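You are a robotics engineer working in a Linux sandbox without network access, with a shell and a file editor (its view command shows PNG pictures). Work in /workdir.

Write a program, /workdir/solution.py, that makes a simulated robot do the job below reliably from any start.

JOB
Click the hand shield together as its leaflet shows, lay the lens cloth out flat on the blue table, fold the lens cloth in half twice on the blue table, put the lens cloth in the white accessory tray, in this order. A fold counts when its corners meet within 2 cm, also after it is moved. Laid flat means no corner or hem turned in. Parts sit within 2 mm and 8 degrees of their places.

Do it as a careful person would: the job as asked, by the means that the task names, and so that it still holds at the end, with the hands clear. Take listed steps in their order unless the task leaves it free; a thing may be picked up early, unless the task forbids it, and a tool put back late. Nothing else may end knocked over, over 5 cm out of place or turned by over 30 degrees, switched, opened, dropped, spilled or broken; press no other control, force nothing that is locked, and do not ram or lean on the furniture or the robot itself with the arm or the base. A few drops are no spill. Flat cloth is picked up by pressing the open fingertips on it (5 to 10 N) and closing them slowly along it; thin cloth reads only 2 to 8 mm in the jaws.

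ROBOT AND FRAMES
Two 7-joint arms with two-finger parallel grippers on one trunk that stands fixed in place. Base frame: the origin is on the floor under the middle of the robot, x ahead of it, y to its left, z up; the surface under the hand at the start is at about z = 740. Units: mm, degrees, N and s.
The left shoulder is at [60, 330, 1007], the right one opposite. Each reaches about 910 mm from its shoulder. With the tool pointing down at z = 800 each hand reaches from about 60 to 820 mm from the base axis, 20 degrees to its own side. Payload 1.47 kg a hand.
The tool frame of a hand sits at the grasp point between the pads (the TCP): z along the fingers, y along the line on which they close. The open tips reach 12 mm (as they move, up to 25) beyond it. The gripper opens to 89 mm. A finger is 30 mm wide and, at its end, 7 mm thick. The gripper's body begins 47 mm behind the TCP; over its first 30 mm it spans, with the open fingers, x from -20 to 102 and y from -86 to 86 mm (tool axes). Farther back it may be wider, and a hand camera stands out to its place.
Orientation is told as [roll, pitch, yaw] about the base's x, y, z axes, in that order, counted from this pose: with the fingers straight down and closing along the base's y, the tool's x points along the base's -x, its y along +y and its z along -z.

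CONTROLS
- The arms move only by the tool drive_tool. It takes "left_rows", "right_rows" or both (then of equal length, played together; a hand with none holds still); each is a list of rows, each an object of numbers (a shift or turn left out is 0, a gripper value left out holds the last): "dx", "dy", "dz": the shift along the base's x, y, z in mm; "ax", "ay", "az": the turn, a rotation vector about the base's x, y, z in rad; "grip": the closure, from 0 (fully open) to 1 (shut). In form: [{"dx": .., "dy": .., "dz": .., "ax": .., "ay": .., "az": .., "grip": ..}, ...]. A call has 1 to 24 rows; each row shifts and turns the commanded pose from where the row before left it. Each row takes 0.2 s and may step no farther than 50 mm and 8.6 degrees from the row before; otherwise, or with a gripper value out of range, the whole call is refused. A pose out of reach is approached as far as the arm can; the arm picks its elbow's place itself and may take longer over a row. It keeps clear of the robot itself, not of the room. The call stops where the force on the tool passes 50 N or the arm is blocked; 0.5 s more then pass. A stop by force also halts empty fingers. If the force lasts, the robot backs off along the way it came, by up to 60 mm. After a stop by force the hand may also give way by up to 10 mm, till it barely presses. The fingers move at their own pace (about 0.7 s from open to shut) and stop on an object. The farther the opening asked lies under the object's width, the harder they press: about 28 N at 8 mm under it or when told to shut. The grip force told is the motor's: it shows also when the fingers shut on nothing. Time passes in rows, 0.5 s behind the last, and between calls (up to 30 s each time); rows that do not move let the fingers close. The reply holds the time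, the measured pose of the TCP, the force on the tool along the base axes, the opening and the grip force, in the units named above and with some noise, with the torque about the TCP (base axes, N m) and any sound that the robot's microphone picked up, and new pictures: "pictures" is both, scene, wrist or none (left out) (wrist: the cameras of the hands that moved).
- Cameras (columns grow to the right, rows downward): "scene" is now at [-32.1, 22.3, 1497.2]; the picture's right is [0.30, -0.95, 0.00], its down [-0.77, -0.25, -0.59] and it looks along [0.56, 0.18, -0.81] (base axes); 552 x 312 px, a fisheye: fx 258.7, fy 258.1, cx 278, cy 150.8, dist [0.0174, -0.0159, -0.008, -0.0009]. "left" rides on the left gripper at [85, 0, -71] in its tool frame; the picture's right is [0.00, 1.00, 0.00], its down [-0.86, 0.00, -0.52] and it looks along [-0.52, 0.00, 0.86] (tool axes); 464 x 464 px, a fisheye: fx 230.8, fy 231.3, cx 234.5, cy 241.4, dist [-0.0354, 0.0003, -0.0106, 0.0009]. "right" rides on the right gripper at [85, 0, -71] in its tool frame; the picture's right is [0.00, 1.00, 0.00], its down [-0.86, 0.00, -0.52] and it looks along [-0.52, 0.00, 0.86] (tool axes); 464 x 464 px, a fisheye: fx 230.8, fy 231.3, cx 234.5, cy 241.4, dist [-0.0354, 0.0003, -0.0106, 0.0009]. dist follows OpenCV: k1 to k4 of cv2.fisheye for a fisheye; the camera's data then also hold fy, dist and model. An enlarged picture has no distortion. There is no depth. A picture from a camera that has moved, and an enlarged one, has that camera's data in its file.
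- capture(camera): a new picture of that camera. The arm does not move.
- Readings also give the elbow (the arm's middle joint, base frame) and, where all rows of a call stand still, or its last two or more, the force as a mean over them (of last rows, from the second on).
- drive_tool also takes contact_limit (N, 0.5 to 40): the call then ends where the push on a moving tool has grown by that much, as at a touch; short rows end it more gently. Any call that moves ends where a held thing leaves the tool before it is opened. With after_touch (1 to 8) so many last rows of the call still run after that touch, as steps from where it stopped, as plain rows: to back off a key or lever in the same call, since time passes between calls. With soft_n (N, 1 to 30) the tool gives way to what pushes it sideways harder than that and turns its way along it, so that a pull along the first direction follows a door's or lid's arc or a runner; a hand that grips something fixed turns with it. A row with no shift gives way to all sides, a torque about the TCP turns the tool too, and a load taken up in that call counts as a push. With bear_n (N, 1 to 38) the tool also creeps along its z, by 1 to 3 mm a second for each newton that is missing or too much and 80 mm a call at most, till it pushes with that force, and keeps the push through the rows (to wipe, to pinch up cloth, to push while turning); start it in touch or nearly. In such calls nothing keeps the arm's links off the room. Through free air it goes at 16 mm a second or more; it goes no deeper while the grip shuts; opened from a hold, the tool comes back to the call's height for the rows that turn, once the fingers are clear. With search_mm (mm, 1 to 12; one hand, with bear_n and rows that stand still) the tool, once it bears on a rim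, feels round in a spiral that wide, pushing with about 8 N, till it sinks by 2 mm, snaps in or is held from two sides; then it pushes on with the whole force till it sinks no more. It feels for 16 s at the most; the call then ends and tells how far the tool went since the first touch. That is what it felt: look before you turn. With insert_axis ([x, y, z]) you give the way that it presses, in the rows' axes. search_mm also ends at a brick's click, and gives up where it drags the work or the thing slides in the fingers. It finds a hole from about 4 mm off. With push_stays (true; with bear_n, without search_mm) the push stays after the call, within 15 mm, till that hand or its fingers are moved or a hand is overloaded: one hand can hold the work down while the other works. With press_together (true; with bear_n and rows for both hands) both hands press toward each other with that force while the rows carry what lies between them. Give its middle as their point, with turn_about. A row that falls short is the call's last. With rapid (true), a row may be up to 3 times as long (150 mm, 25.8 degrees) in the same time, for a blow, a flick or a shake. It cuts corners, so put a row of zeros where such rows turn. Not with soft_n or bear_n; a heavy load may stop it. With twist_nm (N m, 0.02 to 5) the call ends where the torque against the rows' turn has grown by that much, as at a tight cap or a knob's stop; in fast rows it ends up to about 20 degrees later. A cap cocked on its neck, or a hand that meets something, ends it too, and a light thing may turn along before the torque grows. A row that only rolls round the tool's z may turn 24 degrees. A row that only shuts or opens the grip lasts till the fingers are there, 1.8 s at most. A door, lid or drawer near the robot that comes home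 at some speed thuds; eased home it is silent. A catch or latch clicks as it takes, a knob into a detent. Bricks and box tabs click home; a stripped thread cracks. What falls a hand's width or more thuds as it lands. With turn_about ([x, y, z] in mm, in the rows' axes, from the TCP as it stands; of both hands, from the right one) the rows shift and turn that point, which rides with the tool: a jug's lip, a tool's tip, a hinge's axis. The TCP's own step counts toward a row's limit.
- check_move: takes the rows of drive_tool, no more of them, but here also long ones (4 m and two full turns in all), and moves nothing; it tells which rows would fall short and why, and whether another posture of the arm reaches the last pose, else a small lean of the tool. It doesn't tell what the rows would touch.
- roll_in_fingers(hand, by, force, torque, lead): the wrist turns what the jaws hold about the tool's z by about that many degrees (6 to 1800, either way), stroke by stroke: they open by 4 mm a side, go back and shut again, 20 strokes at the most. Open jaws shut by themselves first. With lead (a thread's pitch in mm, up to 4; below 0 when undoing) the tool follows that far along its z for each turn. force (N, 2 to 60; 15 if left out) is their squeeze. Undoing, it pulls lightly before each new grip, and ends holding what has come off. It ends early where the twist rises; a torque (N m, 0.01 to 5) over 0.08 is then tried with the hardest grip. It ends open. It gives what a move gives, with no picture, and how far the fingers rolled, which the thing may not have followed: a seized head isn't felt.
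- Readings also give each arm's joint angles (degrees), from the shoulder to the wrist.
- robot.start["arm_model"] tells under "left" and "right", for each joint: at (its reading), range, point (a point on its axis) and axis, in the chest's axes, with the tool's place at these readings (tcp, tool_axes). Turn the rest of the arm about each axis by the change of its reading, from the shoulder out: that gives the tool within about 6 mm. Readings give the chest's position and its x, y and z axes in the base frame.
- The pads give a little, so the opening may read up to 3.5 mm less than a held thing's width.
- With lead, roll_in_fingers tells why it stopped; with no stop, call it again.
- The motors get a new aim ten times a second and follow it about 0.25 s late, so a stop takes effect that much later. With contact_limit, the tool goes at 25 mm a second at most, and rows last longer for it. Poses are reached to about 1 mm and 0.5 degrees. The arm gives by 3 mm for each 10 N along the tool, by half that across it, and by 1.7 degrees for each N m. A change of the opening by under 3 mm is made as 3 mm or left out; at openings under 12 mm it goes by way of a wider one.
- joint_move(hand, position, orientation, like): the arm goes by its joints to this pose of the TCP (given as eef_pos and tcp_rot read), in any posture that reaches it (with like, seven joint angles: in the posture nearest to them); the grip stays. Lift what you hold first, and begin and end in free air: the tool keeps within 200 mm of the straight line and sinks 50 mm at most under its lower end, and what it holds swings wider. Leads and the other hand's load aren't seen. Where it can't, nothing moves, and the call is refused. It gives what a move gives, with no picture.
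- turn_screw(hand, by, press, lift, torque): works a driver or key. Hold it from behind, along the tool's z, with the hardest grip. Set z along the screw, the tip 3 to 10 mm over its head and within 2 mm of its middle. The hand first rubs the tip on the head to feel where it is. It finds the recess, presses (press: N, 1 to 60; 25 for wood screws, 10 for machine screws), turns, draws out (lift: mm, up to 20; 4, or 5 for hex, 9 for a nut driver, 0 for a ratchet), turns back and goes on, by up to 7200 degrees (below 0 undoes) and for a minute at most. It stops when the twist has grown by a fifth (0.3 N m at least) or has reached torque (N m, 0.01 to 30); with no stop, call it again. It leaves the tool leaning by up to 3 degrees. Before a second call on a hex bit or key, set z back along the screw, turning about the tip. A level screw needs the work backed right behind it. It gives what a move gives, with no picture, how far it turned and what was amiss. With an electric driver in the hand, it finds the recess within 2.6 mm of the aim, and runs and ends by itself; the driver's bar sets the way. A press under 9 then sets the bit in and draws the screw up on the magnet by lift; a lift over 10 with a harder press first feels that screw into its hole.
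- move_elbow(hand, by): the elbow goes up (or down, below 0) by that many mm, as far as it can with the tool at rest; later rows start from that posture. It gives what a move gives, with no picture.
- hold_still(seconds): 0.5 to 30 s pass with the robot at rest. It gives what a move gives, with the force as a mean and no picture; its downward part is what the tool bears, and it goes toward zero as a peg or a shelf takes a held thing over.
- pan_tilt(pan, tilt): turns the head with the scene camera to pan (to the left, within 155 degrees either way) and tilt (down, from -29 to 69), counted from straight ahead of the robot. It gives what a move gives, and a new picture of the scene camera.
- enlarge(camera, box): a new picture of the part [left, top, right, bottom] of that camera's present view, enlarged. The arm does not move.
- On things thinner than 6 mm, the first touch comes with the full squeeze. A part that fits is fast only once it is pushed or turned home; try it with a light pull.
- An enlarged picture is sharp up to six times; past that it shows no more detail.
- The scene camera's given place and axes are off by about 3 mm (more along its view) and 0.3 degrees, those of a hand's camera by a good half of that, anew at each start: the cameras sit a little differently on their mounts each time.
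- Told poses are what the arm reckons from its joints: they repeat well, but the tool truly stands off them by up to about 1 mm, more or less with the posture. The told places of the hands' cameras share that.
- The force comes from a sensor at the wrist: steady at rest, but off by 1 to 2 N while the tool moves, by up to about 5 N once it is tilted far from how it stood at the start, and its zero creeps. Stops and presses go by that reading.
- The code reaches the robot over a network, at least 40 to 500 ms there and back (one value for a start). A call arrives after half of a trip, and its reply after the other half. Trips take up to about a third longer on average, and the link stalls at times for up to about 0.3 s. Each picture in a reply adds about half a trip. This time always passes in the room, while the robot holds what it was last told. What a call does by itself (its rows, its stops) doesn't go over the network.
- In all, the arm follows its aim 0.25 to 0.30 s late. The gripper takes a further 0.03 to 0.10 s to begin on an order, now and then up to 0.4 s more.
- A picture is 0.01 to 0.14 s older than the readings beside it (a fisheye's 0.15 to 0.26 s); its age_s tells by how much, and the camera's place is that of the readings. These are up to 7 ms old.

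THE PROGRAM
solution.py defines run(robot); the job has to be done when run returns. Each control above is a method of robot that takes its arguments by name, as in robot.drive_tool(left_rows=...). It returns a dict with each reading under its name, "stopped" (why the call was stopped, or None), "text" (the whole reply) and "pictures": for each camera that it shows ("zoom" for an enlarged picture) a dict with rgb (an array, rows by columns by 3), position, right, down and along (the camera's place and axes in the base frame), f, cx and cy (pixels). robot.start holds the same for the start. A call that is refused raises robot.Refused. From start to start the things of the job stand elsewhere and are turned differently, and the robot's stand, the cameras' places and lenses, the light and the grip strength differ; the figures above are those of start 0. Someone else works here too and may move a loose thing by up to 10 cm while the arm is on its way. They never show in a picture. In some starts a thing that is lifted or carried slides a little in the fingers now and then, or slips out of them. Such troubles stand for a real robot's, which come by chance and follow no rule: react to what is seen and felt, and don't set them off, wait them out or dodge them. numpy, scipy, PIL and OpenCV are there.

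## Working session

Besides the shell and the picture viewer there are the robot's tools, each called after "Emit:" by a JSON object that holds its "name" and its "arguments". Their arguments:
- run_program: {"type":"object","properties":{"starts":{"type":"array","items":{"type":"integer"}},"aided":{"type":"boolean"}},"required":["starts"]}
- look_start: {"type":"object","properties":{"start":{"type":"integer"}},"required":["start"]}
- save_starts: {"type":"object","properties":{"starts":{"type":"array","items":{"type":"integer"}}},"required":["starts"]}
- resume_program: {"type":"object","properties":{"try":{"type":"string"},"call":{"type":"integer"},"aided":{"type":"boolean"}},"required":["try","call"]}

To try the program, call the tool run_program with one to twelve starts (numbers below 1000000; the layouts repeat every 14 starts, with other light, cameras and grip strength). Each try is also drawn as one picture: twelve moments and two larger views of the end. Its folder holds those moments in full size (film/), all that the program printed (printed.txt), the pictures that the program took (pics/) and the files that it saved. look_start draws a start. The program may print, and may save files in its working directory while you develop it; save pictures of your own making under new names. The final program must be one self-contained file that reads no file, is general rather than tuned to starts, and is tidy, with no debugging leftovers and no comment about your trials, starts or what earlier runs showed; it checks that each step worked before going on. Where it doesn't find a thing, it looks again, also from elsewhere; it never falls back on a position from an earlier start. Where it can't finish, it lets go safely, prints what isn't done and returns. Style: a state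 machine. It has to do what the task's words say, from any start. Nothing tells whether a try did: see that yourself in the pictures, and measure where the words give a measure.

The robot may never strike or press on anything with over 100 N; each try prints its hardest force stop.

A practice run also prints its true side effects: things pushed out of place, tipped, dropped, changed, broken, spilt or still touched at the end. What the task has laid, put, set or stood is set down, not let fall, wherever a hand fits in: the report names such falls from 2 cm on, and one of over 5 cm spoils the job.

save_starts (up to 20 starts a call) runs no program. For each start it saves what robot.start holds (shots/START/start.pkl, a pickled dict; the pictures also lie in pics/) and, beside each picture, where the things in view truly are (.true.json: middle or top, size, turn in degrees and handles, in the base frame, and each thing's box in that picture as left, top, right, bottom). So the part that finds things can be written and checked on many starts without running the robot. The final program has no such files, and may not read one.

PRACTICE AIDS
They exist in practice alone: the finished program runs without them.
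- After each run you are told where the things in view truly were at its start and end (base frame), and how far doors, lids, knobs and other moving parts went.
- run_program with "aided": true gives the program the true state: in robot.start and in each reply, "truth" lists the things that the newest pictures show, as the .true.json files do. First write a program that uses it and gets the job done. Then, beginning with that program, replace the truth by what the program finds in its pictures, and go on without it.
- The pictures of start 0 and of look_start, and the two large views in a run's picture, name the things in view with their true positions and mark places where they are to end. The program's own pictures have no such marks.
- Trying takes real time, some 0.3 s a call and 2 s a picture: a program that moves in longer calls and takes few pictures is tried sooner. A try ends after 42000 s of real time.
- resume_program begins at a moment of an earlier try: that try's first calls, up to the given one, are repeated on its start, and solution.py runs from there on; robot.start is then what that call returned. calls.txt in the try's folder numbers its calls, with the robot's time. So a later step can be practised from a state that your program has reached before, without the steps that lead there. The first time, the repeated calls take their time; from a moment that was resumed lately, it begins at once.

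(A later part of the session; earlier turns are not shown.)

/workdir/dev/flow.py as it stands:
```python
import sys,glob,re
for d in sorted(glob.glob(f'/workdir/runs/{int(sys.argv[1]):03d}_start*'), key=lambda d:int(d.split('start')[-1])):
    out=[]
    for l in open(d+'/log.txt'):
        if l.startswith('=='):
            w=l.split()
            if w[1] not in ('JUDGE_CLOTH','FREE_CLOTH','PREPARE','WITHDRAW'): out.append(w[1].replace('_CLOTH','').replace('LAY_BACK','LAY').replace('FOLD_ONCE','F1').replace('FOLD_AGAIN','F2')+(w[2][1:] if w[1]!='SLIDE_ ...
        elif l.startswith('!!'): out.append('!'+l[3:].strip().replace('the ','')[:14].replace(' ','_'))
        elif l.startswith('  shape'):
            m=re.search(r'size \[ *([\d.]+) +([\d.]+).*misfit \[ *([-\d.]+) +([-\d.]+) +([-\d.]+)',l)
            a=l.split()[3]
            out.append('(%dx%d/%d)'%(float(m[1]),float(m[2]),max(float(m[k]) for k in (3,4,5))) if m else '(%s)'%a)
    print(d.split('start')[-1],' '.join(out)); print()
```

Emit:
{"name": "run_program", "arguments": {"starts": [124,125,126,127,128,129,130,131,132,133,134,135], "aided": true}}

```text
start 124: the program ran to its end; ended at 619 s after 346 calls; force stops 0; side effects: none; picture: runs/040_start124/film.png
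truly, at the start (base frame, mm): clear cover glass middle [690.0, -138.0, 759.0], turned -90.0 degrees; dark green filter glass middle [610.0, -138.0, 759.0], turned -90.0 degrees; clear cover glass middle [530.0, -138.0, 759.0], turned -90.0 degrees; yellow glass retainer middle [420.0, -153.0, 756.0], turned -108.0 degrees; black shield grip middle [434.0, 55.0, 771.0], turned 0.0 degrees; lens cloth middle [629.0, 331.0, 759.0], its own corners [[616.0, 428.0, 741.0], [681.0, 346.0, 741.0], [592.0, 220.0, 741.0], [623.0, 248.0, 761.0]], 20% lying open; blue table top [720.0, 340.0, 740.0], turned -90.0 degrees; white accessory tray top [534.0, 590.0, 744.0], turned -108.0 degrees; short kitting board middle [570.0, -20.0, 749.0], turned -90.0 degrees; hand shield middle [604.0, 58.0, 766.0], turned -90.0 degrees
truly, at the end (base frame, mm): clear cover glass middle [690.0, -138.0, 759.0], turned -90.0 degrees; dark green filter glass middle [610.0, -138.0, 759.0], turned -90.0 degrees; clear cover glass middle [530.0, -138.0, 759.0], turned -90.0 degrees; yellow glass retainer middle [420.0, -153.0, 756.0], turned -108.0 degrees; black shield grip middle [434.0, 55.0, 771.0], turned 0.0 degrees; lens cloth middle [561.0, 332.0, 743.0], its own corners [[644.0, 209.0, 751.0], [649.0, 479.0, 773.0], [411.0, 465.0, 746.0], [438.0, 184.0, 756.0]], 83% lying open; blue table top [720.0, 340.0, 740.0], turned -90.0 degrees; white accessory tray top [534.0, 591.0, 744.0], turned -108.0 degrees; white accessory tray middle [534.0, 591.0, 755.0], turned -108.0 degrees
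SPREAD_CLOTH: the cloth is still doubled
SPREAD_CLOTH: more than one corner trails
SPREAD_CLOTH: more than one corner trails
SPREAD_CLOTH: no corner trails within reach
Not done: put in the clear cover glass; put in the dark green filter glass; put in the clear cover glass; put in the yellow retainer; put in the black grip; lay the lens cloth out flat; fold it in half; fold it in half again; put it in the tray

start 125: the program ran to its end; ended at 819 s after 383 calls; force stops 0; side effects: none; picture: runs/040_start125/film.png
truly, at the start (base frame, mm): clear cover glass middle [690.0, -138.0, 759.0], turned -90.0 degrees; dark green filter glass middle [610.0, -138.0, 759.0], turned -90.0 degrees; clear cover glass middle [530.0, -138.0, 759.0], turned -90.0 degrees; yellow glass retainer middle [422.0, -146.0, 756.0], turned -136.0 degrees; black shield grip middle [434.0, 55.0, 771.0], turned 0.0 degrees; lens cloth middle [532.0, 305.0, 760.0], its own corners [[493.0, 398.0, 741.0], [575.0, 319.0, 742.0], [505.0, 193.0, 741.0], [496.0, 227.0, 747.0]], 17% lying open; blue table top [720.0, 340.0, 740.0], turned -90.0 degrees; white accessory tray top [532.0, 567.0, 744.0], turned -91.0 degrees; short kitting board middle [570.0, -20.0, 749.0], turned -90.0 degrees; hand shield middle [604.0, 58.0, 766.0], turned -90.0 degrees
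truly, at the end (base frame, mm): clear cover glass middle [690.0, -138.0, 759.0], turned -90.0 degrees; dark green filter glass middle [610.0, -138.0, 759.0], turned -90.0 degrees; clear cover glass middle [530.0, -138.0, 759.0], turned -90.0 degrees; yellow glass retainer middle [422.0, -146.0, 756.0], turned -136.0 degrees; black shield grip middle [434.0, 55.0, 771.0], turned 0.0 degrees; lens cloth middle [486.0, 249.0, 746.0], its own corners [[384.0, 199.0, 741.0], [428.0, 315.0, 744.0], [430.0, 352.0, 741.0], [383.0, 286.0, 741.0]], 35% lying open; blue table top [720.0, 340.0, 740.0], turned -90.0 degrees; white accessory tray top [531.0, 568.0, 744.0], turned -90.0 degrees; white accessory tray middle [531.0, 568.0, 755.0], turned -90.0 degrees
SPREAD_CLOTH: the fingers have not caught the cloth
FOLD_AGAIN: stopped in row 1 (left hand): the held thing left the tool; the commanded pose is now the measured one
SPREAD_CLOTH: the cloth is still doubled
Not done: put in the clear cover glass; put in the dark green filter glass; put in the clear cover glass; put in the yellow retainer; put in the black grip; lay the lens cloth out flat; fold it in half; fold it in half again; put it in the tray

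start 126: the program ran to its end; ended at 695 s after 414 calls; force stops 0; side effects: none; picture: runs/040_start126/film.png
truly, at the start (base frame, mm): clear cover glass middle [640.0, 12.0, 759.0], turned -90.0 degrees; dark green filter glass middle [560.0, 12.0, 759.0], turned -90.0 degrees; clear cover glass middle [480.0, 12.0, 759.0], turned -90.0 degrees; yellow glass retainer middle [360.0, -14.0, 756.0], turned 65.0 degrees; black shield grip middle [346.0, 214.0, 762.0], turned 180.0 degrees; lens cloth middle [489.0, 511.0, 760.0], its own corners [[486.0, 614.0, 741.0], [547.0, 531.0, 741.0], [427.0, 400.0, 741.0], [446.0, 423.0, 780.0]], 22% lying open; blue table top [670.0, 490.0, 740.0], turned -90.0 degrees; white accessory tray top [519.0, 743.0, 744.0], turned -71.0 degrees; hand shield middle [554.0, 208.0, 766.0], turned -90.0 degrees; short kitting board middle [520.0, 130.0, 749.0], turned -90.0 degrees; shield leaflet middle [833.0, 427.0, 873.0], turned -97.0 degrees; white accessory tray middle [519.0, 743.0, 755.0], turned -71.0 degrees
truly, at the end (base frame, mm): clear cover glass middle [640.0, 12.0, 759.0], turned -90.0 degrees; dark green filter glass middle [560.0, 12.0, 759.0], turned -90.0 degrees; clear cover glass middle [480.0, 12.0, 759.0], turned -90.0 degrees; yellow glass retainer middle [360.0, -14.0, 756.0], turned 65.0 degrees; black shield grip middle [346.0, 214.0, 762.0], turned 180.0 degrees; lens cloth middle [532.0, 472.0, 744.0], its own corners [[597.0, 583.0, 751.0], [610.0, 380.0, 757.0], [383.0, 428.0, 742.0], [429.0, 615.0, 741.0]], 67% lying open; blue table top [670.0, 490.0, 740.0], turned -90.0 degrees; white accessory tray top [518.0, 741.0, 744.0], turned -71.0 degrees; white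 accessory tray middle [518.0, 741.0, 755.0], turned -71.0 degrees; hand shield middle [554.0, 208.0, 766.0], turned -90.0 degrees
SPREAD_CLOTH: no corner trails within reach
SPREAD_CLOTH: the fingers have not caught the cloth
Not done: put in the clear cover glass; put in the dark green filter glass; put in the clear cover glass; put in the yellow retainer; put in the black grip; lay the lens cloth out flat; fold it in half; fold it in half again; put it in the tray

start 127: the program ran to its end; ended at 652 s after 336 calls; force stops 1, the hardest at 50 N; side effects: none; picture: runs/040_start127/film.png
truly, at the start (base frame, mm): clear cover glass middle [690.0, -138.0, 759.0], turned -90.0 degrees; dark green filter glass middle [610.0, -138.0, 759.0], turned -90.0 degrees; clear cover glass middle [530.0, -138.0, 759.0], turned -90.0 degrees; yellow glass retainer middle [432.0, -171.0, 756.0], turned -151.0 degrees; black shield grip middle [434.0, 55.0, 771.0], turned 0.0 degrees; lens cloth middle [617.0, 288.0, 759.0], its own corners [[638.0, 390.0, 741.0], [673.0, 303.0, 743.0], [537.0, 215.0, 741.0], [530.0, 227.0, 741.0]], 24% lying open; blue table top [720.0, 340.0, 740.0], turned -90.0 degrees; white accessory tray top [570.0, 580.0, 744.0], turned -77.0 degrees; short kitting board middle [570.0, -20.0, 749.0], turned -90.0 degrees; hand shield middle [604.0, 58.0, 766.0], turned -90.0 degrees
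truly, at the end (base frame, mm): clear cover glass middle [690.0, -138.0, 759.0], turned -90.0 degrees; dark green filter glass middle [610.0, -138.0, 759.0], turned -90.0 degrees; clear cover glass middle [530.0, -138.0, 759.0], turned -90.0 degrees; yellow glass retainer middle [432.0, -171.0, 756.0], turned -151.0 degrees; black shield grip middle [434.0, 55.0, 771.0], turned 0.0 degrees; lens cloth middle [434.0, 355.0, 730.0], its own corners [[578.0, 228.0, 745.0], [362.0, 207.0, 672.0], [366.0, 489.0, 653.0], [522.0, 459.0, 751.0]], 66% lying open; blue table top [720.0, 340.0, 740.0], turned -90.0 degrees; white accessory tray top [569.0, 584.0, 744.0], turned -77.0 degrees; white accessory tray middle [569.0, 584.0, 755.0], turned -77.0 degrees
SPREAD_CLOTH: the cloth is still doubled
SPREAD_CLOTH: the fingers have not caught the cloth
SPREAD_CLOTH: more than one corner trails
SPREAD_CLOTH: stopped in row 1 (left hand): the force on the tool passed its limit at 50 N (the readings are from after the stop); the commanded pose is now the measured one
Not done: put in the clear cover glass; put in the dark green filter glass; put in the clear cover glass; put in the yellow retainer; put in the black grip; lay the lens cloth out flat; fold it in half; fold it in half again; put it in the tray

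start 128: the program ran to its end; ended at 634 s after 359 calls; force stops 1, the hardest at 50 N; side effects: none; picture: runs/040_start128/film.png
truly, at the start (base frame, mm): clear cover glass middle [640.0, 12.0, 759.0], turned -90.0 degrees; dark green filter glass middle [560.0, 12.0, 759.0], turned -90.0 degrees; clear cover glass middle [480.0, 12.0, 759.0], turned -90.0 degrees; yellow glass retainer middle [383.0, -55.0, 756.0], turned 46.0 degrees; black shield grip middle [384.0, 205.0, 771.0], turned 0.0 degrees; lens cloth middle [461.0, 463.0, 760.0], its own corners [[434.0, 566.0, 741.0], [471.0, 438.0, 741.0], [422.0, 347.0, 741.0], [493.0, 382.0, 770.0]], 21% lying open; blue table top [670.0, 490.0, 740.0], turned -90.0 degrees; white accessory tray top [500.0, 763.0, 744.0], turned -86.0 degrees; short kitting board middle [520.0, 130.0, 749.0], turned -90.0 degrees; hand shield middle [554.0, 208.0, 766.0], turned -90.0 degrees
truly, at the end (base frame, mm): clear cover glass middle [640.0, 12.0, 759.0], turned -90.0 degrees; dark green filter glass middle [560.0, 12.0, 759.0], turned -90.0 degrees; clear cover glass middle [480.0, 12.0, 759.0], turned -90.0 degrees; yellow glass retainer middle [383.0, -55.0, 756.0], turned 46.0 degrees; black shield grip middle [384.0, 205.0, 771.0], turned 0.0 degrees; lens cloth middle [533.0, 424.0, 748.0], its own corners [[550.0, 460.0, 741.0], [574.0, 440.0, 764.0], [508.0, 499.0, 764.0], [385.0, 384.0, 747.0]], 41% lying open; blue table top [670.0, 490.0, 740.0], turned -90.0 degrees; white accessory tray top [500.0, 763.0, 744.0], turned -86.0 degrees; white accessory tray middle [500.0, 763.0, 755.0], turned -86.0 degrees; hand shield middle [554.0, 208.0, 766.0], turned -90.0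 degrees
SPREAD_CLOTH: stopped in row 1 (left hand): the force on the tool passed its limit at 50 N (the readings are from after the stop); the commanded pose is now the measured one
SPREAD_CLOTH: more than one corner trails
SPREAD_CLOTH: no corner trails within reach
SPREAD_CLOTH: the cloth is still doubled
LAY_BACK: stopped in row 8 (right hand): the held thing left the tool; the commanded pose is now the measured one
FREE_CLOTH: stopped in row 1 (right hand): the held thing left the tool; the commanded pose is now the measured one
SPREAD_CLOTH: the fingers have not caught the cloth
SPREAD_CLOTH: more than one corner trails
Not done: put in the clear cover glass; put in the dark green filter glass; put in the clear cover glass; put in the yellow retainer; put in the black grip; lay the lens cloth out flat; fold it in half; fold it in half again; put it in the tray

start 129: the program ran to its end; ended at 658 s after 388 calls; force stops 0; side effects: none; picture: runs/040_start129/film.png
truly, at the start (base frame, mm): clear cover glass middle [640.0, 12.0, 759.0], turned -90.0 degrees; dark green filter glass middle [560.0, 12.0, 759.0], turned -90.0 degrees; clear cover glass middle [480.0, 12.0, 759.0], turned -90.0 degrees; yellow glass retainer middle [374.0, -32.0, 756.0], turned -180.0 degrees; black shield grip middle [384.0, 205.0, 771.0], turned 0.0 degrees; lens cloth middle [537.0, 446.0, 756.0], its own corners [[516.0, 540.0, 741.0], [588.0, 472.0, 741.0], [502.0, 329.0, 750.0], [447.0, 358.0, 741.0]], 27% lying open; blue table top [670.0, 490.0, 740.0], turned -90.0 degrees; white accessory tray top [560.0, 733.0, 744.0], turned -90.0 degrees; hand shield middle [554.0, 208.0, 766.0], turned -90.0 degrees; short kitting board middle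 [520.0, 130.0, 749.0], turned -90.0 degrees; shield leaflet middle [821.0, 439.0, 873.0], turned -86.0 degrees
truly, at the end (base frame, mm): clear cover glass middle [640.0, 12.0, 759.0], turned -90.0 degrees; dark green filter glass middle [560.0, 12.0, 759.0], turned -90.0 degrees; clear cover glass middle [480.0, 12.0, 759.0], turned -90.0 degrees; yellow glass retainer middle [374.0, -32.0, 756.0], turned -180.0 degrees; black shield grip middle [384.0, 205.0, 771.0], turned 0.0 degrees; lens cloth middle [416.0, 387.0, 749.0], its own corners [[382.0, 493.0, 741.0], [425.0, 365.0, 741.0], [285.0, 342.0, 733.0], [382.0, 508.0, 742.0]], 36% lying open; blue table top [670.0, 490.0, 740.0], turned -90.0 degrees; white accessory tray top [559.0, 734.0, 744.0], turned -90.0 degrees; white accessory tray middle [559.0, 734.0, 755.0], turned -90.0 degrees; hand shield middle [554.0, 208.0, 766.0], turned -90.0 degrees
FOLD_AGAIN: stopped in row 1 (left hand): the held thing left the tool; the commanded pose is now the measured one
Not done: put in the clear cover glass; put in the dark green filter glass; put in the clear cover glass; put in the yellow retainer; put in the black grip; lay the lens cloth out flat; fold it in half; fold it in half again; put it in the tray

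start 130: the program ran to its end; ended at 684 s after 337 calls; force stops 0; side effects: none; picture: runs/040_start130/film.png
truly, at the start (base frame, mm): clear cover glass middle [690.0, -138.0, 759.0], turned -90.0 degrees; dark green filter glass middle [610.0, -138.0, 759.0], turned -90.0 degrees; clear cover glass middle [530.0, -138.0, 759.0], turned -90.0 degrees; yellow glass retainer middle [412.0, -225.0, 753.0], turned 81.0 degrees; black shield grip middle [434.0, 55.0, 771.0], turned 0.0 degrees; lens cloth middle [524.0, 328.0, 759.0], its own corners [[500.0, 421.0, 741.0], [573.0, 345.0, 741.0], [487.0, 219.0, 741.0], [482.0, 248.0, 741.0]], 19% lying open; blue table top [720.0, 340.0, 740.0], turned -90.0 degrees; white accessory tray top [551.0, 582.0, 744.0], turned -72.0 degrees; short kitting board middle [570.0, -20.0, 749.0], turned -90.0 degrees; hand shield middle [604.0, 58.0, 766.0], turned -90.0 degrees
truly, at the end (base frame, mm): clear cover glass middle [690.0, -138.0, 759.0], turned -90.0 degrees; dark green filter glass middle [610.0, -138.0, 759.0], turned -90.0 degrees; clear cover glass middle [530.0, -138.0, 759.0], turned -90.0 degrees; yellow glass retainer middle [412.0, -225.0, 753.0], turned 81.0 degrees; black shield grip middle [434.0, 55.0, 771.0], turned 0.0 degrees; lens cloth middle [574.0, 330.0, 743.0], its own corners [[743.0, 228.0, 757.0], [466.0, 173.0, 741.0], [416.0, 456.0, 747.0], [699.0, 482.0, 746.0]], 86% lying open; blue table top [720.0, 340.0, 740.0], turned -90.0 degrees; white accessory tray top [550.0, 584.0, 744.0], turned -72.0 degrees; white accessory tray middle [550.0, 584.0, 755.0], turned -72.0 degrees
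SPREAD_CLOTH: no corner trails within reach
Not done: put in the clear cover glass; put in the dark green filter glass; put in the clear cover glass; put in the yellow retainer; put in the black grip; lay the lens cloth out flat; fold it in half; fold it in half again; put it in the tray

start 131: the program ran to its end; ended at 55 s after 35 calls; force stops 0; side effects: none; picture: runs/040_start131/film.png
truly, at the start (base frame, mm): clear cover glass middle [690.0, -138.0, 759.0], turned -90.0 degrees; dark green filter glass middle [610.0, -138.0, 759.0], turned -90.0 degrees; clear cover glass middle [530.0, -138.0, 759.0], turned -90.0 degrees; yellow glass retainer middle [419.0, -192.0, 756.0], turned 33.0 degrees; black shield grip middle [434.0, 55.0, 771.0], turned 0.0 degrees; lens cloth middle [566.0, 354.0, 757.0], its own corners [[563.0, 451.0, 741.0], [623.0, 362.0, 742.0], [509.0, 255.0, 741.0], [557.0, 278.0, 760.0]], 20% lying open; blue table top [720.0, 340.0, 740.0], turned -90.0 degrees; white accessory tray top [503.0, 583.0, 744.0], turned -95.0 degrees; short kitting board middle [570.0, -20.0, 749.0], turned -90.0 degrees; hand shield middle [604.0, 58.0, 766.0], turned -90.0 degrees
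truly, at the end (base frame, mm): clear cover glass middle [690.0, -138.0, 759.0], turned -90.0 degrees; dark green filter glass middle [610.0, -138.0, 759.0], turned -90.0 degrees; clear cover glass middle [530.0, -138.0, 759.0], turned -90.0 degrees; yellow glass retainer middle [419.0, -192.0, 756.0], turned 33.0 degrees; black shield grip middle [434.0, 55.0, 771.0], turned 0.0 degrees; lens cloth middle [566.0, 354.0, 757.0], its own corners [[563.0, 451.0, 741.0], [623.0, 362.0, 742.0], [509.0, 255.0, 741.0], [557.0, 278.0, 760.0]], 20% lying open; blue table top [720.0, 340.0, 740.0], turned -90.0 degrees; white accessory tray top [503.0, 583.0, 744.0], turned -95.0 degrees; white accessory tray middle [503.0, 583.0, 755.0], turned -95.0 degrees
MAKE_ROOM: the tray is not in sight
MAKE_ROOM: the tray is not in sight
MAKE_ROOM: the tray is not in sight
Not done: put in the clear cover glass; put in the dark green filter glass; put in the clear cover glass; put in the yellow retainer; put in the black grip; lay the lens cloth out flat; fold it in half; fold it in half again; put it in the tray

start 132: the program ran to its end; ended at 647 s after 344 calls; force stops 0; side effects: none; picture: runs/040_start132/film.png
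truly, at the start (base frame, mm): clear cover glass middle [640.0, 12.0, 759.0], turned -90.0 degrees; dark green filter glass middle [560.0, 12.0, 759.0], turned -90.0 degrees; clear cover glass middle [480.0, 12.0, 759.0], turned -90.0 degrees; yellow glass retainer middle [393.0, -8.0, 756.0], turned -116.0 degrees; black shield grip middle [384.0, 205.0, 771.0], turned 0.0 degrees; lens cloth middle [473.0, 495.0, 757.0], its own corners [[467.0, 591.0, 741.0], [525.0, 494.0, 741.0], [419.0, 394.0, 741.0], [456.0, 422.0, 752.0]], 17% lying open; blue table top [670.0, 490.0, 740.0], turned -90.0 degrees; white accessory tray top [501.0, 779.0, 744.0], turned -111.0 degrees; short kitting board middle [520.0, 130.0, 749.0], turned -90.0 degrees; hand shield middle [554.0, 208.0, 766.0], turned -90.0 degrees
truly, at the end (base frame, mm): clear cover glass middle [640.0, 12.0, 759.0], turned -90.0 degrees; dark green filter glass middle [560.0, 12.0, 759.0], turned -90.0 degrees; clear cover glass middle [480.0, 12.0, 759.0], turned -90.0 degrees; yellow glass retainer middle [393.0, -8.0, 756.0], turned -116.0 degrees; black shield grip middle [384.0, 205.0, 771.0], turned 0.0 degrees; lens cloth middle [386.0, 495.0, 730.0], its own corners [[302.0, 360.0, 663.0], [501.0, 361.0, 763.0], [519.0, 638.0, 746.0], [304.0, 640.0, 663.0]], 74% lying open; blue table top [670.0, 490.0, 740.0], turned -90.0 degrees; white accessory tray top [503.0, 781.0, 744.0], turned -111.0 degrees; white accessory tray middle [503.0, 781.0, 755.0], turned -111.0 degrees; hand shield middle [554.0, 208.0, 766.0], turned -90.0 degrees
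SPREAD_CLOTH: no corner trails within reach
Not done: put in the clear cover glass; put in the dark green filter glass; put in the clear cover glass; put in the yellow retainer; put in the black grip; lay the lens cloth out flat; fold it in half; fold it in half again; put it in the tray

start 133: the program ran to its end; ended at 650 s after 374 calls; force stops 0; side effects: none; picture: runs/040_start133/film.png
truly, at the start (base frame, mm): clear cover glass middle [690.0, -188.0, 759.0], turned -90.0 degrees; dark green filter glass middle [610.0, -188.0, 759.0], turned -90.0 degrees; clear cover glass middle [530.0, -188.0, 759.0], turned -90.0 degrees; yellow glass retainer middle [446.0, -244.0, 756.0], turned 113.0 degrees; black shield grip middle [434.0, 5.0, 771.0], turned 0.0 degrees; lens cloth middle [575.0, 262.0, 760.0], its own corners [[566.0, 359.0, 741.0], [634.0, 281.0, 743.0], [538.0, 159.0, 741.0], [574.0, 181.0, 760.0]], 19% lying open; blue table top [720.0, 290.0, 740.0], turned -90.0 degrees; white accessory tray top [634.0, 535.0, 744.0], turned -92.0 degrees; hand shield middle [604.0, 8.0, 766.0], turned -90.0 degrees; short kitting board middle [570.0, -70.0, 749.0], turned -90.0 degrees
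truly, at the end (base frame, mm): clear cover glass middle [690.0, -188.0, 759.0], turned -90.0 degrees; dark green filter glass middle [610.0, -188.0, 759.0], turned -90.0 degrees; clear cover glass middle [530.0, -188.0, 759.0], turned -90.0 degrees; yellow glass retainer middle [446.0, -244.0, 756.0], turned 113.0 degrees; black shield grip middle [434.0, 5.0, 771.0], turned 0.0 degrees; lens cloth middle [621.0, 268.0, 751.0], its own corners [[512.0, 168.0, 741.0], [491.0, 182.0, 741.0], [729.0, 301.0, 741.0], [754.0, 275.0, 741.0]], 37% lying open; blue table top [720.0, 290.0, 740.0], turned -90.0 degrees; white accessory tray top [633.0, 535.0, 744.0], turned -92.0 degrees; white accessory tray middle [633.0, 535.0, 755.0], turned -92.0 degrees
SPREAD_CLOTH: no corner trails within reach
SPREAD_CLOTH: the cloth is still doubled
SPREAD_CLOTH: no corner trails within reach
Not done: put in the clear cover glass; put in the dark green filter glass; put in the clear cover glass; put in the yellow retainer; put in the black grip; lay the lens cloth out flat; fold it in half; fold it in half again; put it in the tray

start 134: the program ran to its end; ended at 616 s after 289 calls; force stops 0; side effects: none; picture: runs/040_start134/film.png
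truly, at the start (base frame, mm): clear cover glass middle [690.0, -138.0, 759.0], turned -90.0 degrees; dark green filter glass middle [610.0, -138.0, 759.0], turned -90.0 degrees; clear cover glass middle [530.0, -138.0, 759.0], turned -90.0 degrees; yellow glass retainer middle [448.0, -138.0, 756.0], turned -90.0 degrees; black shield grip middle [434.0, 55.0, 771.0], turned 0.0 degrees; lens cloth middle [574.0, 271.0, 760.0], its own corners [[549.0, 383.0, 741.0], [624.0, 298.0, 742.0], [525.0, 169.0, 755.0], [575.0, 186.0, 791.0]], 21% lying open; blue table top [720.0, 340.0, 740.0], turned -90.0 degrees; white accessory tray top [552.0, 615.0, 744.0], turned -71.0 degrees; short kitting board middle [570.0, -20.0, 749.0], turned -90.0 degrees; hand shield middle [604.0, 58.0, 766.0], turned -90.0 degrees
truly, at the end (base frame, mm): clear cover glass middle [690.0, -138.0, 759.0], turned -90.0 degrees; dark green filter glass middle [610.0, -138.0, 759.0], turned -90.0 degrees; clear cover glass middle [530.0, -138.0, 759.0], turned -90.0 degrees; yellow glass retainer middle [448.0, -138.0, 756.0], turned -90.0 degrees; black shield grip middle [434.0, 55.0, 771.0], turned 0.0 degrees; lens cloth middle [567.0, 226.0, 749.0], its own corners [[530.0, 228.0, 742.0], [477.0, 230.0, 758.0], [469.0, 220.0, 744.0], [512.0, 238.0, 741.0]], 24% lying open; blue table top [720.0, 340.0, 740.0], turned -90.0 degrees; white accessory tray top [552.0, 616.0, 744.0], turned -71.0 degrees; white accessory tray middle [552.0, 616.0, 755.0], turned -71.0 degrees
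FOLD_AGAIN: the cloth has slipped from the fingers
Not done: put in the clear cover glass; put in the dark green filter glass; put in the clear cover glass; put in the yellow retainer; put in the black grip; lay the lens cloth out flat; fold it in half; fold it in half again; put it in the tray

start 135: the program ran to its end; ended at 679 s after 409 calls; force stops 1, the hardest at 50 N; side effects: none; picture: runs/040_start135/film.png
truly, at the start (base frame, mm): clear cover glass middle [640.0, 12.0, 759.0], turned -90.0 degrees; dark green filter glass middle [560.0, 12.0, 759.0], turned -90.0 degrees; clear cover glass middle [480.0, 12.0, 759.0], turned -90.0 degrees; yellow glass retainer middle [398.0, 12.0, 756.0], turned -90.0 degrees; black shield grip middle [384.0, 205.0, 771.0], turned 0.0 degrees; lens cloth middle [533.0, 503.0, 761.0], its own corners [[516.0, 611.0, 741.0], [579.0, 518.0, 742.0], [475.0, 407.0, 741.0], [559.0, 428.0, 747.0]], 20% lying open; blue table top [670.0, 490.0, 740.0], turned -90.0 degrees; white accessory tray top [500.0, 758.0, 744.0], turned -89.0 degrees; short kitting board middle [520.0, 130.0, 749.0], turned -90.0 degrees; hand shield middle [554.0, 208.0, 766.0], turned -90.0 degrees
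truly, at the end (base frame, mm): clear cover glass middle [640.0, 12.0, 759.0], turned -90.0 degrees; dark green filter glass middle [560.0, 12.0, 759.0], turned -90.0 degrees; clear cover glass middle [480.0, 12.0, 759.0], turned -90.0 degrees; yellow glass retainer middle [398.0, 12.0, 756.0], turned -90.0 degrees; black shield grip middle [384.0, 205.0, 771.0], turned 0.0 degrees; lens cloth middle [543.0, 488.0, 744.0], its own corners [[603.0, 334.0, 761.0], [403.0, 380.0, 758.0], [437.0, 648.0, 741.0], [582.0, 594.0, 745.0]], 76% lying open; blue table top [670.0, 490.0, 740.0], turned -90.0 degrees; white accessory tray top [501.0, 759.0, 744.0], turned -89.0 degrees; white accessory tray middle [501.0, 759.0, 755.0], turned -89.0 degrees; hand shield middle [543.0, 190.0, 766.0], turned -94.0 degrees
SPREAD_CLOTH: no corner trails within reach
SPREAD_CLOTH: the cloth is still doubled
SPREAD_CLOTH: the cloth is still doubled
SPREAD_CLOTH: stopped in row 3 (left hand): the force on the tool passed its limit at 50 N (the readings are from after the stop); the commanded pose is now the measured one
LAY_BACK: stopped in row 2 (right hand): the held thing left the tool; the commanded pose is now the measured one
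SPREAD_CLOTH: the cloth is still doubled
SPREAD_CLOTH: no corner trails within reach
SPREAD_CLOTH: the cloth is still doubled
Not done: put in the clear cover glass; put in the dark green filter glass; put in the clear cover glass; put in the yellow retainer; put in the black grip; lay the lens cloth out flat; fold it in half; fold it in half again; put it in the tray
```

```bash
cd /workdir/dev; python3 flow.py 040; for d in ../runs/040_*; do echo $d; grep -E 'fold1|trial|fold2|jaws' $d/log.txt; done
```

```text
124 MAKE_ROOM15 (113x174/46) SPREAD39 (0.25) !cloth_is_still (0.25) SPREAD109 !more_than_one_ (221x125/59) SPREAD177 !more_than_one_ (129x226/43) SPREAD244 !no_corner_trai (193x149/40) SPREAD282 (0.36) (138x247/63) SPREAD391 (0.54) (166x290/78) SPREAD500 (151x236/57) RETURN_TRAY598

125 MAKE_ROOM17 (0.16) SPREAD46 !fingers_have_n (0.16) SPREAD62 (198x234/55) (254x289/24) LAY178 (205x294/13) SLIDE (297x292/4) F1248 (296x147/4) F2297 !stopped_in_row (295x144/6) SPREAD318 (124x232/23) !cloth_is_still (123x262/23) SPREAD395 (0.43) (255x293/10) SLIDE (256x291/10) LAY511 (197x292/17) SLIDE (297x291/4) F1583 (298x148/8) F2635 (283x149/4) (280x149/7) (172x197/41) RETURN_TRAY795

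126 MAKE_ROOM12 (118x182/42) SPREAD34 !no_corner_trai (228x105/36) SPREAD75 (227x222/69) (252x293/14) SLIDE (253x293/13) LAY172 (217x268/25) SLIDE (299x292/7) F1226 (297x158/6) F2270 (285x160/15) (263x163/15) (168x184/28) (167x184/27) SPREAD395 !fingers_have_n (163x183/30) SPREAD412 (164x271/60) (263x202/61) SPREAD502 (220x219/43) (224x256/77) SPREAD592 (0.46) RETURN_TRAY674

127 MAKE_ROOM15 (114x190/26) SPREAD40 (0.45) (293x285/22) SLIDE (291x294/9) F1145 (306x147/8) F2194 (299x148/9) (275x149/16) (173x167/35) (173x167/35) SPREAD327 (170x236/39) !cloth_is_still (171x247/45) SPREAD390 !fingers_have_n (171x244/45) SPREAD407 !more_than_one_ (249x160/30) SPREAD466 !stopped_in_row (250x159/30) SPREAD481 (0.49) (268x293/17) SLIDE (267x291/18) LAY588 RETURN_TRAY630

128 MAKE_ROOM11 (100x197/39) SPREAD34 !stopped_in_row (85x270/35) SPREAD48 !more_than_one_ (228x126/40) SPREAD100 !no_corner_trai (238x155/37) SPREAD129 (100x202/43) !cloth_is_still (106x217/44) SPREAD188 (187x212/54) (240x262/22) LAY275 (206x258/10) SLIDE (296x257/6) TURN317 (249x286/11) SLIDE (264x286/10) LAY370 (197x289/20) SLIDE (296x289/22) LAY430 !stopped_in_row !stopped_in_row (131x117/23) SPREAD464 (188x210/89) (129x232/55) SPREAD548 !fingers_have_n (142x242/63) SPREAD564 !more_than_one_ RETURN_TRAY613

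129 MAKE_ROOM11 (0.27) SPREAD33 (0.50) (252x294/14) SLIDE (255x291/13) LAY138 (212x294/14) SLIDE (295x294/6) F1194 (300x148/5) F2237 (283x153/17) !stopped_in_row (290x151/17) SPREAD300 (0.37) (268x295/5) SLIDE (267x294/5) LAY397 (214x293/5) SLIDE (296x292/7) F1453 (298x149/5) F2497 (295x150/10) (287x152/13) (148x205/49) RETURN_TRAY638

130 MAKE_ROOM16 (84x188/21) SPREAD42 !no_corner_trai (160x137/52) SPREAD78 (0.47) (254x291/13) LAY182 (219x292/9) SLIDE (298x291/6) F1228 (296x148/7) F2278 (273x147/7) (281x148/12) (150x153/10) (150x153/10) SPREAD425 (189x205/46) (239x241/19) LAY525 (219x170/68) SPREAD564 (163x205/74) RETURN_TRAY658

131 MAKE_ROOM16 !tray_is_not_in MAKE_ROOM31 !tray_is_not_in MAKE_ROOM41 !tray_is_not_in RETURN_TRAY50

132 MAKE_ROOM14 (0.15) SPREAD37 !no_corner_trai (274x86/13) SPREAD78 (205x154/66) (281x260/22) SLIDE (282x259/25) LAY183 (226x292/9) SLIDE (297x291/5) F1234 (299x148/6) F2278 (273x148/6) (269x147/9) (164x148/23) (164x147/23) SPREAD410 (120x250/61) (290x278/33) SLIDE (293x287/33) LAY519 (210x292/22) SLIDE (297x290/24) LAY581 RETURN_TRAY623

133 MAKE_ROOM13 (109x166/60) SPREAD36 (153x196/57) (248x193/40) SPREAD125 (0.43) (241x283/16) SLIDE (241x286/16) LAY253 (217x293/7) SLIDE (297x293/6) F1300 (297x149/7) F2346 (289x152/15) (284x149/16) (154x165/18) (154x165/18) SPREAD484 !no_corner_trai (155x124/29) SPREAD514 (109x179/29) !cloth_is_still (105x190/37) SPREAD582 !no_corner_trai RETURN_TRAY629

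134 MAKE_ROOM20 (90x218/27) SPREAD48 (0.42) (145x255/62) SPREAD171 (0.46) (253x293/13) LAY291 (203x295/6) SLIDE (298x291/5) F1365 (298x148/6) F2421 (290x148/18) (282x148/20) !cloth_has_slip RETURN_TRAY590

135 MAKE_ROOM12 (93x201/33) SPREAD32 !no_corner_trai (219x132/53) SPREAD77 (142x235/63) !cloth_is_still (141x238/62) SPREAD144 (98x254/65) !cloth_is_still (114x286/66) SPREAD208 !stopped_in_row (110x285/61) SPREAD218 (0.36) (246x295/32) LAY307 (224x295/13) SLIDE (298x295/13) LAY353 !stopped_in_row (139x127/20) SPREAD390 (136x205/41) !cloth_is_still (137x220/43) SPREAD448 !no_corner_trai (213x180/57) SPREAD491 (102x245/56) !cloth_is_still (99x243/55) SPREAD558 (201x211/81) RETURN_TRAY654

../runs/040_start124
../runs/040_start125
  fold1 top-low near [1. 3. 0.] far [-3. 17.  7.] halved True
  fold1 top-low near [2. 0. 6.] far [3. 2. 5.] halved True
  pic 048_trials cloth [[23,178,11],[23,174,11],[263,215,7],[263,212,1]] top 52 open 0.42 pairs 4 6 | 243 242 all 243
  trial 15 sim [2.4, 2.0]
  pic 051_trials cloth [[-17,154,1],[-20,151,6],[262,204,8],[261,202,1]] top 46 open 0.45 pairs 6 7 | 286 282 all 286
  pic 052_trials cloth [[9,169,1],[5,167,2],[247,209,7],[247,206,1]] top 52 open 0.42 pairs 4 6 | 245 240 all 245
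  trial 12 tent [2.8, 3.6]
  pic 055_trials cloth [[-9,131,1],[-13,127,6],[243,204,8],[242,202,2]] top 29 open 0.42 pairs 7 6 | 267 260 all 267
  pic 056_trials cloth [[-2,132,1],[-3,132,5],[221,212,8],[220,208,1]] top 53 open 0.39 pairs 4 8 | 237 234 all 237
  trial 9 tent [4.4, 2.0]
  jaws 4.4 2.0
  fold2 [[60.0, 144.0, 4.0], [62.0, 181.0, 1.0], [16.0, 28.0, 1.0], [15.0, 115.0, 1.0]]
../runs/040_start126
  fold1 top-low near [ 2. 26.  0.] far [-5. 30.  0.] halved True
  pic 029_trials cloth [[278,182,1],[-8,136,1],[-14,162,1],[273,212,1]] top 33 open 0.50 pairs 289 291 | 26 30 all 292
  pic 030_trials cloth [[269,185,2],[-17,122,1],[26,177,1],[252,221,1]] top 54 open 0.48 pairs 292 230 | 69 39 all 292
  trial 15 tent [1.9, 2.2]
  pic 033_trials cloth [[266,145,1],[-14,112,1],[-16,162,1],[261,181,1]] top 65 open 0.46 pairs 281 277 | 50 36 all 283
  pic 034_trials cloth [[249,154,2],[6,134,1],[15,183,1],[231,198,1]] top 56 open 0.41 pairs 243 216 | 49 47 all 243
  trial 12 tent [2.2, 3.0]
  pic 037_trials cloth [[256,138,1],[-16,117,1],[-17,162,1],[250,173,1]] top 34 open 0.45 pairs 272 267 | 45 35 all 274
  pic 038_trials cloth [[248,139,4],[-13,119,1],[-11,167,1],[228,185,1]] top 50 open 0.43 pairs 261 239 | 48 50 all 261
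  trial 9 tent [3.0, 1.9]
  jaws 3.0 1.9
  fold2 [[47.0, 167.0, 1.0], [66.0, 174.0, 1.0], [23.0, 97.0, 1.0], [2.0, 58.0, 1.0]]
../runs/040_start127
  fold1 top-low near [ 8. 12.  1.] far [13.  4. -3.] halved True
  pic 018_trials cloth [[262,203,5],[19,171,16],[16,172,5],[249,198,10]] top 54 open 0.42 pairs 245 234 | 11 14 all 247
  trial 15 sim [1.6, 2.6]
  pic 021_trials cloth [[264,192,6],[-17,144,3],[-20,131,1],[251,188,10]] top 32 open 0.46 pairs 285 277 | 13 14 all 290
  pic 022_trials cloth [[226,211,11],[27,167,1],[8,156,1],[225,200,10]] top 59 open 0.39 pairs 204 221 | 21 11 all 225
  trial 12 tent [2.6, 2.9]
  pic 025_trials cloth [[220,200,1],[-13,165,2],[-27,144,-4],[232,178,10]] top 48 open 0.42 pairs 235 261 | 25 26 all 261
  trial 9 sim [3.5, 1.6]
  jaws 3.5 1.6
  fold2 [[51.0, 181.0, 1.0], [50.0, 157.0, 1.0], [-1.0, 118.0, 4.0], [18.0, 94.0, 1.0]]
../runs/040_start128
../runs/040_start129
  fold1 top-low near [5. 2. 0.] far [1. 0. 6.] halved True
  pic 025_trials cloth [[257,209,8],[264,199,1],[1,159,1],[37,178,8]] top 51 open 0.44 pairs 14 41 | 266 222 all 266
  trial 15 cross [2.7, 2.3]
  fold1 top-low near [ 5.  2. -1.] far [1. 3. 6.] halved True
  pic 048_trials cloth [[275,195,7],[274,193,1],[-16,156,2],[-12,152,3]] top 27 open 0.47 pairs 6 5 | 292 290 all 293
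  pic 049_trials cloth [[257,205,7],[265,195,1],[-18,140,3],[23,159,1]] top 52 open 0.45 pairs 14 45 | 288 238 all 288
  trial 15 tent [1.7, 2.3]
  pic 052_trials cloth [[264,193,7],[271,183,1],[-16,137,5],[-7,149,6]] top 30 open 0.45 pairs 13 15 | 290 274 all 290
  pic 053_trials cloth [[241,207,6],[257,190,1],[-11,131,4],[14,156,1]] top 52 open 0.43 pairs 23 35 | 274 232 all 274
  trial 12 tent [8.0, 2.1]
  pic 057_trials cloth [[211,209,6],[254,175,1],[-25,135,4],[-13,150,1]] top 49 open 0.43 pairs 55 19 | 281 231 all 281
  trial 9 cross [1.7, 2.3]
  jaws 1.7 2.3
  fold2 [[60.0, 185.0, 2.0], [60.0, 170.0, 1.0], [-37.0, 19.0, -7.0], [103.0, 42.0, 1.0]]
../runs/040_start130
  fold1 top-low near [-1.  2.  0.] far [-4.  6.  0.] halved True
  pic 024_trials cloth [[278,180,7],[-12,163,0],[-18,153,-1],[273,187,7]] top 42 open 0.47 pairs 290 293 | 11 8 all 297
  pic 025_trials cloth [[257,194,10],[24,172,1],[21,158,1],[241,206,2]] top 57 open 0.41 pairs 234 225 | 14 21 all 238
  trial 15 tent [1.9, 3.1]
  pic 028_trials cloth [[260,182,10],[18,172,1],[19,166,2],[243,195,1]] top 59 open 0.40 pairs 242 225 | 6 23 all 242
  trial 12 sim [2.4, 2.9]
  pic 031_trials cloth [[278,175,9],[-7,159,6],[-7,153,6],[260,181,4]] top 30 open 0.45 pairs 285 268 | 6 19 all 285
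  pic 032_trials cloth [[244,197,10],[7,174,5],[6,168,4],[226,201,4]] top 56 open 0.41 pairs 238 222 | 6 19 all 239
  trial 9 tent [2.4, 2.9]
  jaws 2.4 2.9
  fold2 [[52.0, 172.0, 6.0], [67.0, 165.0, 1.0], [51.0, 169.0, 6.0], [44.0, 159.0, 1.0]]
../runs/040_start131
../runs/040_start132
  fold1 top-low near [6. 4. 6.] far [4. 3. 6.] halved True
  pic 024_trials cloth [[17,174,6],[257,206,1],[258,208,8],[19,174,18]] top 52 open 0.42 pairs 242 241 | 7 12 all 243
  trial 15 sim [1.9, 1.9]
  pic 027_trials cloth [[-15,153,1],[250,197,1],[249,199,7],[-10,155,5]] top 34 open 0.43 pairs 268 262 | 6 6 all 268
  pic 028_trials cloth [[-9,145,1],[244,198,1],[231,205,7],[10,159,2]] top 55 open 0.41 pairs 258 225 | 15 23 all 258
  trial 12 tent [1.9, 10.8]
  pic 031_trials cloth [[-15,124,1],[236,192,1],[232,196,9],[-7,138,3]] top 36 open 0.40 pairs 260 246 | 9 16 all 260
  pic 032_trials cloth [[-3,132,1],[236,187,1],[227,193,7],[11,145,2]] top 56 open 0.37 pairs 245 221 | 12 19 all 245
  trial 9 tent [3.5, 2.4]
  jaws 3.5 2.4
  fold2 [[72.0, 150.0, 1.0], [40.0, 134.0, 1.0], [34.0, 37.0, 2.0], [12.0, 91.0, 1.0]]
../runs/040_start133
  fold1 top-low near [-2.  3.  3.] far [-4.  5.  0.] halved True
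  pic 032_trials cloth [[275,199,1],[281,194,1],[-10,167,1],[-11,164,1]] top 56 open 0.46 pairs 7 3 | 292 288 all 293
  pic 033_trials cloth [[247,220,1],[276,194,1],[-12,165,1],[21,176,11]] top 51 open 0.46 pairs 38 36 | 289 230 all 289
  trial 15 tent [1.5, 6.0]
  pic 036_trials cloth [[243,211,1],[272,185,1],[-16,154,0],[-6,162,5]] top 48 open 0.45 pairs 38 13 | 289 253 all 289
  pic 037_trials cloth [[208,218,2],[241,196,1],[-1,160,1],[8,163,3]] top 67 open 0.39 pairs 39 9 | 244 207 all 244
  trial 12 tent [2.4, 2.4]
  pic 041_trials cloth [[163,234,1],[237,196,1],[2,177,1],[9,179,7]] top 63 open 0.41 pairs 83 9 | 235 163 all 235
  trial 9 notch [2.4, 2.4]
  jaws 2.4 2.4
  fold2 [[68.0, 179.0, 6.0], [101.0, 196.0, 2.0], [65.0, 178.0, 1.0], [35.0, 134.0, 2.0]]
../runs/040_start134
  fold1 top-low near [ 6. -2.  9.] far [0. 5. 0.] halved True
  pic 033_trials cloth [[279,203,1],[-8,164,7],[-14,166,1],[280,200,1]] top 57 open 0.46 pairs 289 295 | 8 3 all 295
  pic 034_trials cloth [[257,212,1],[18,157,13],[-12,160,5],[261,207,1]] top 56 open 0.45 pairs 245 277 | 31 6 all 277
  trial 15 tent [1.6, 10.5]
  pic 038_trials cloth [[224,215,1],[27,172,3],[-10,160,4],[239,206,1]] top 64 open 0.42 pairs 201 253 | 38 17 all 253
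  trial 12 notch [2.3, 2.0]
  pic 041_trials cloth [[222,217,1],[-12,149,10],[-28,144,1],[224,215,1]] top 44 open 0.43 pairs 243 261 | 19 2 all 261
  pic 042_trials cloth [[211,220,1],[-12,138,10],[-26,131,2],[211,220,1]] top 50 open 0.42 pairs 237 253 | 17 0 all 253
  trial 9 tent [3.5, 0.0]
../runs/040_start135
```

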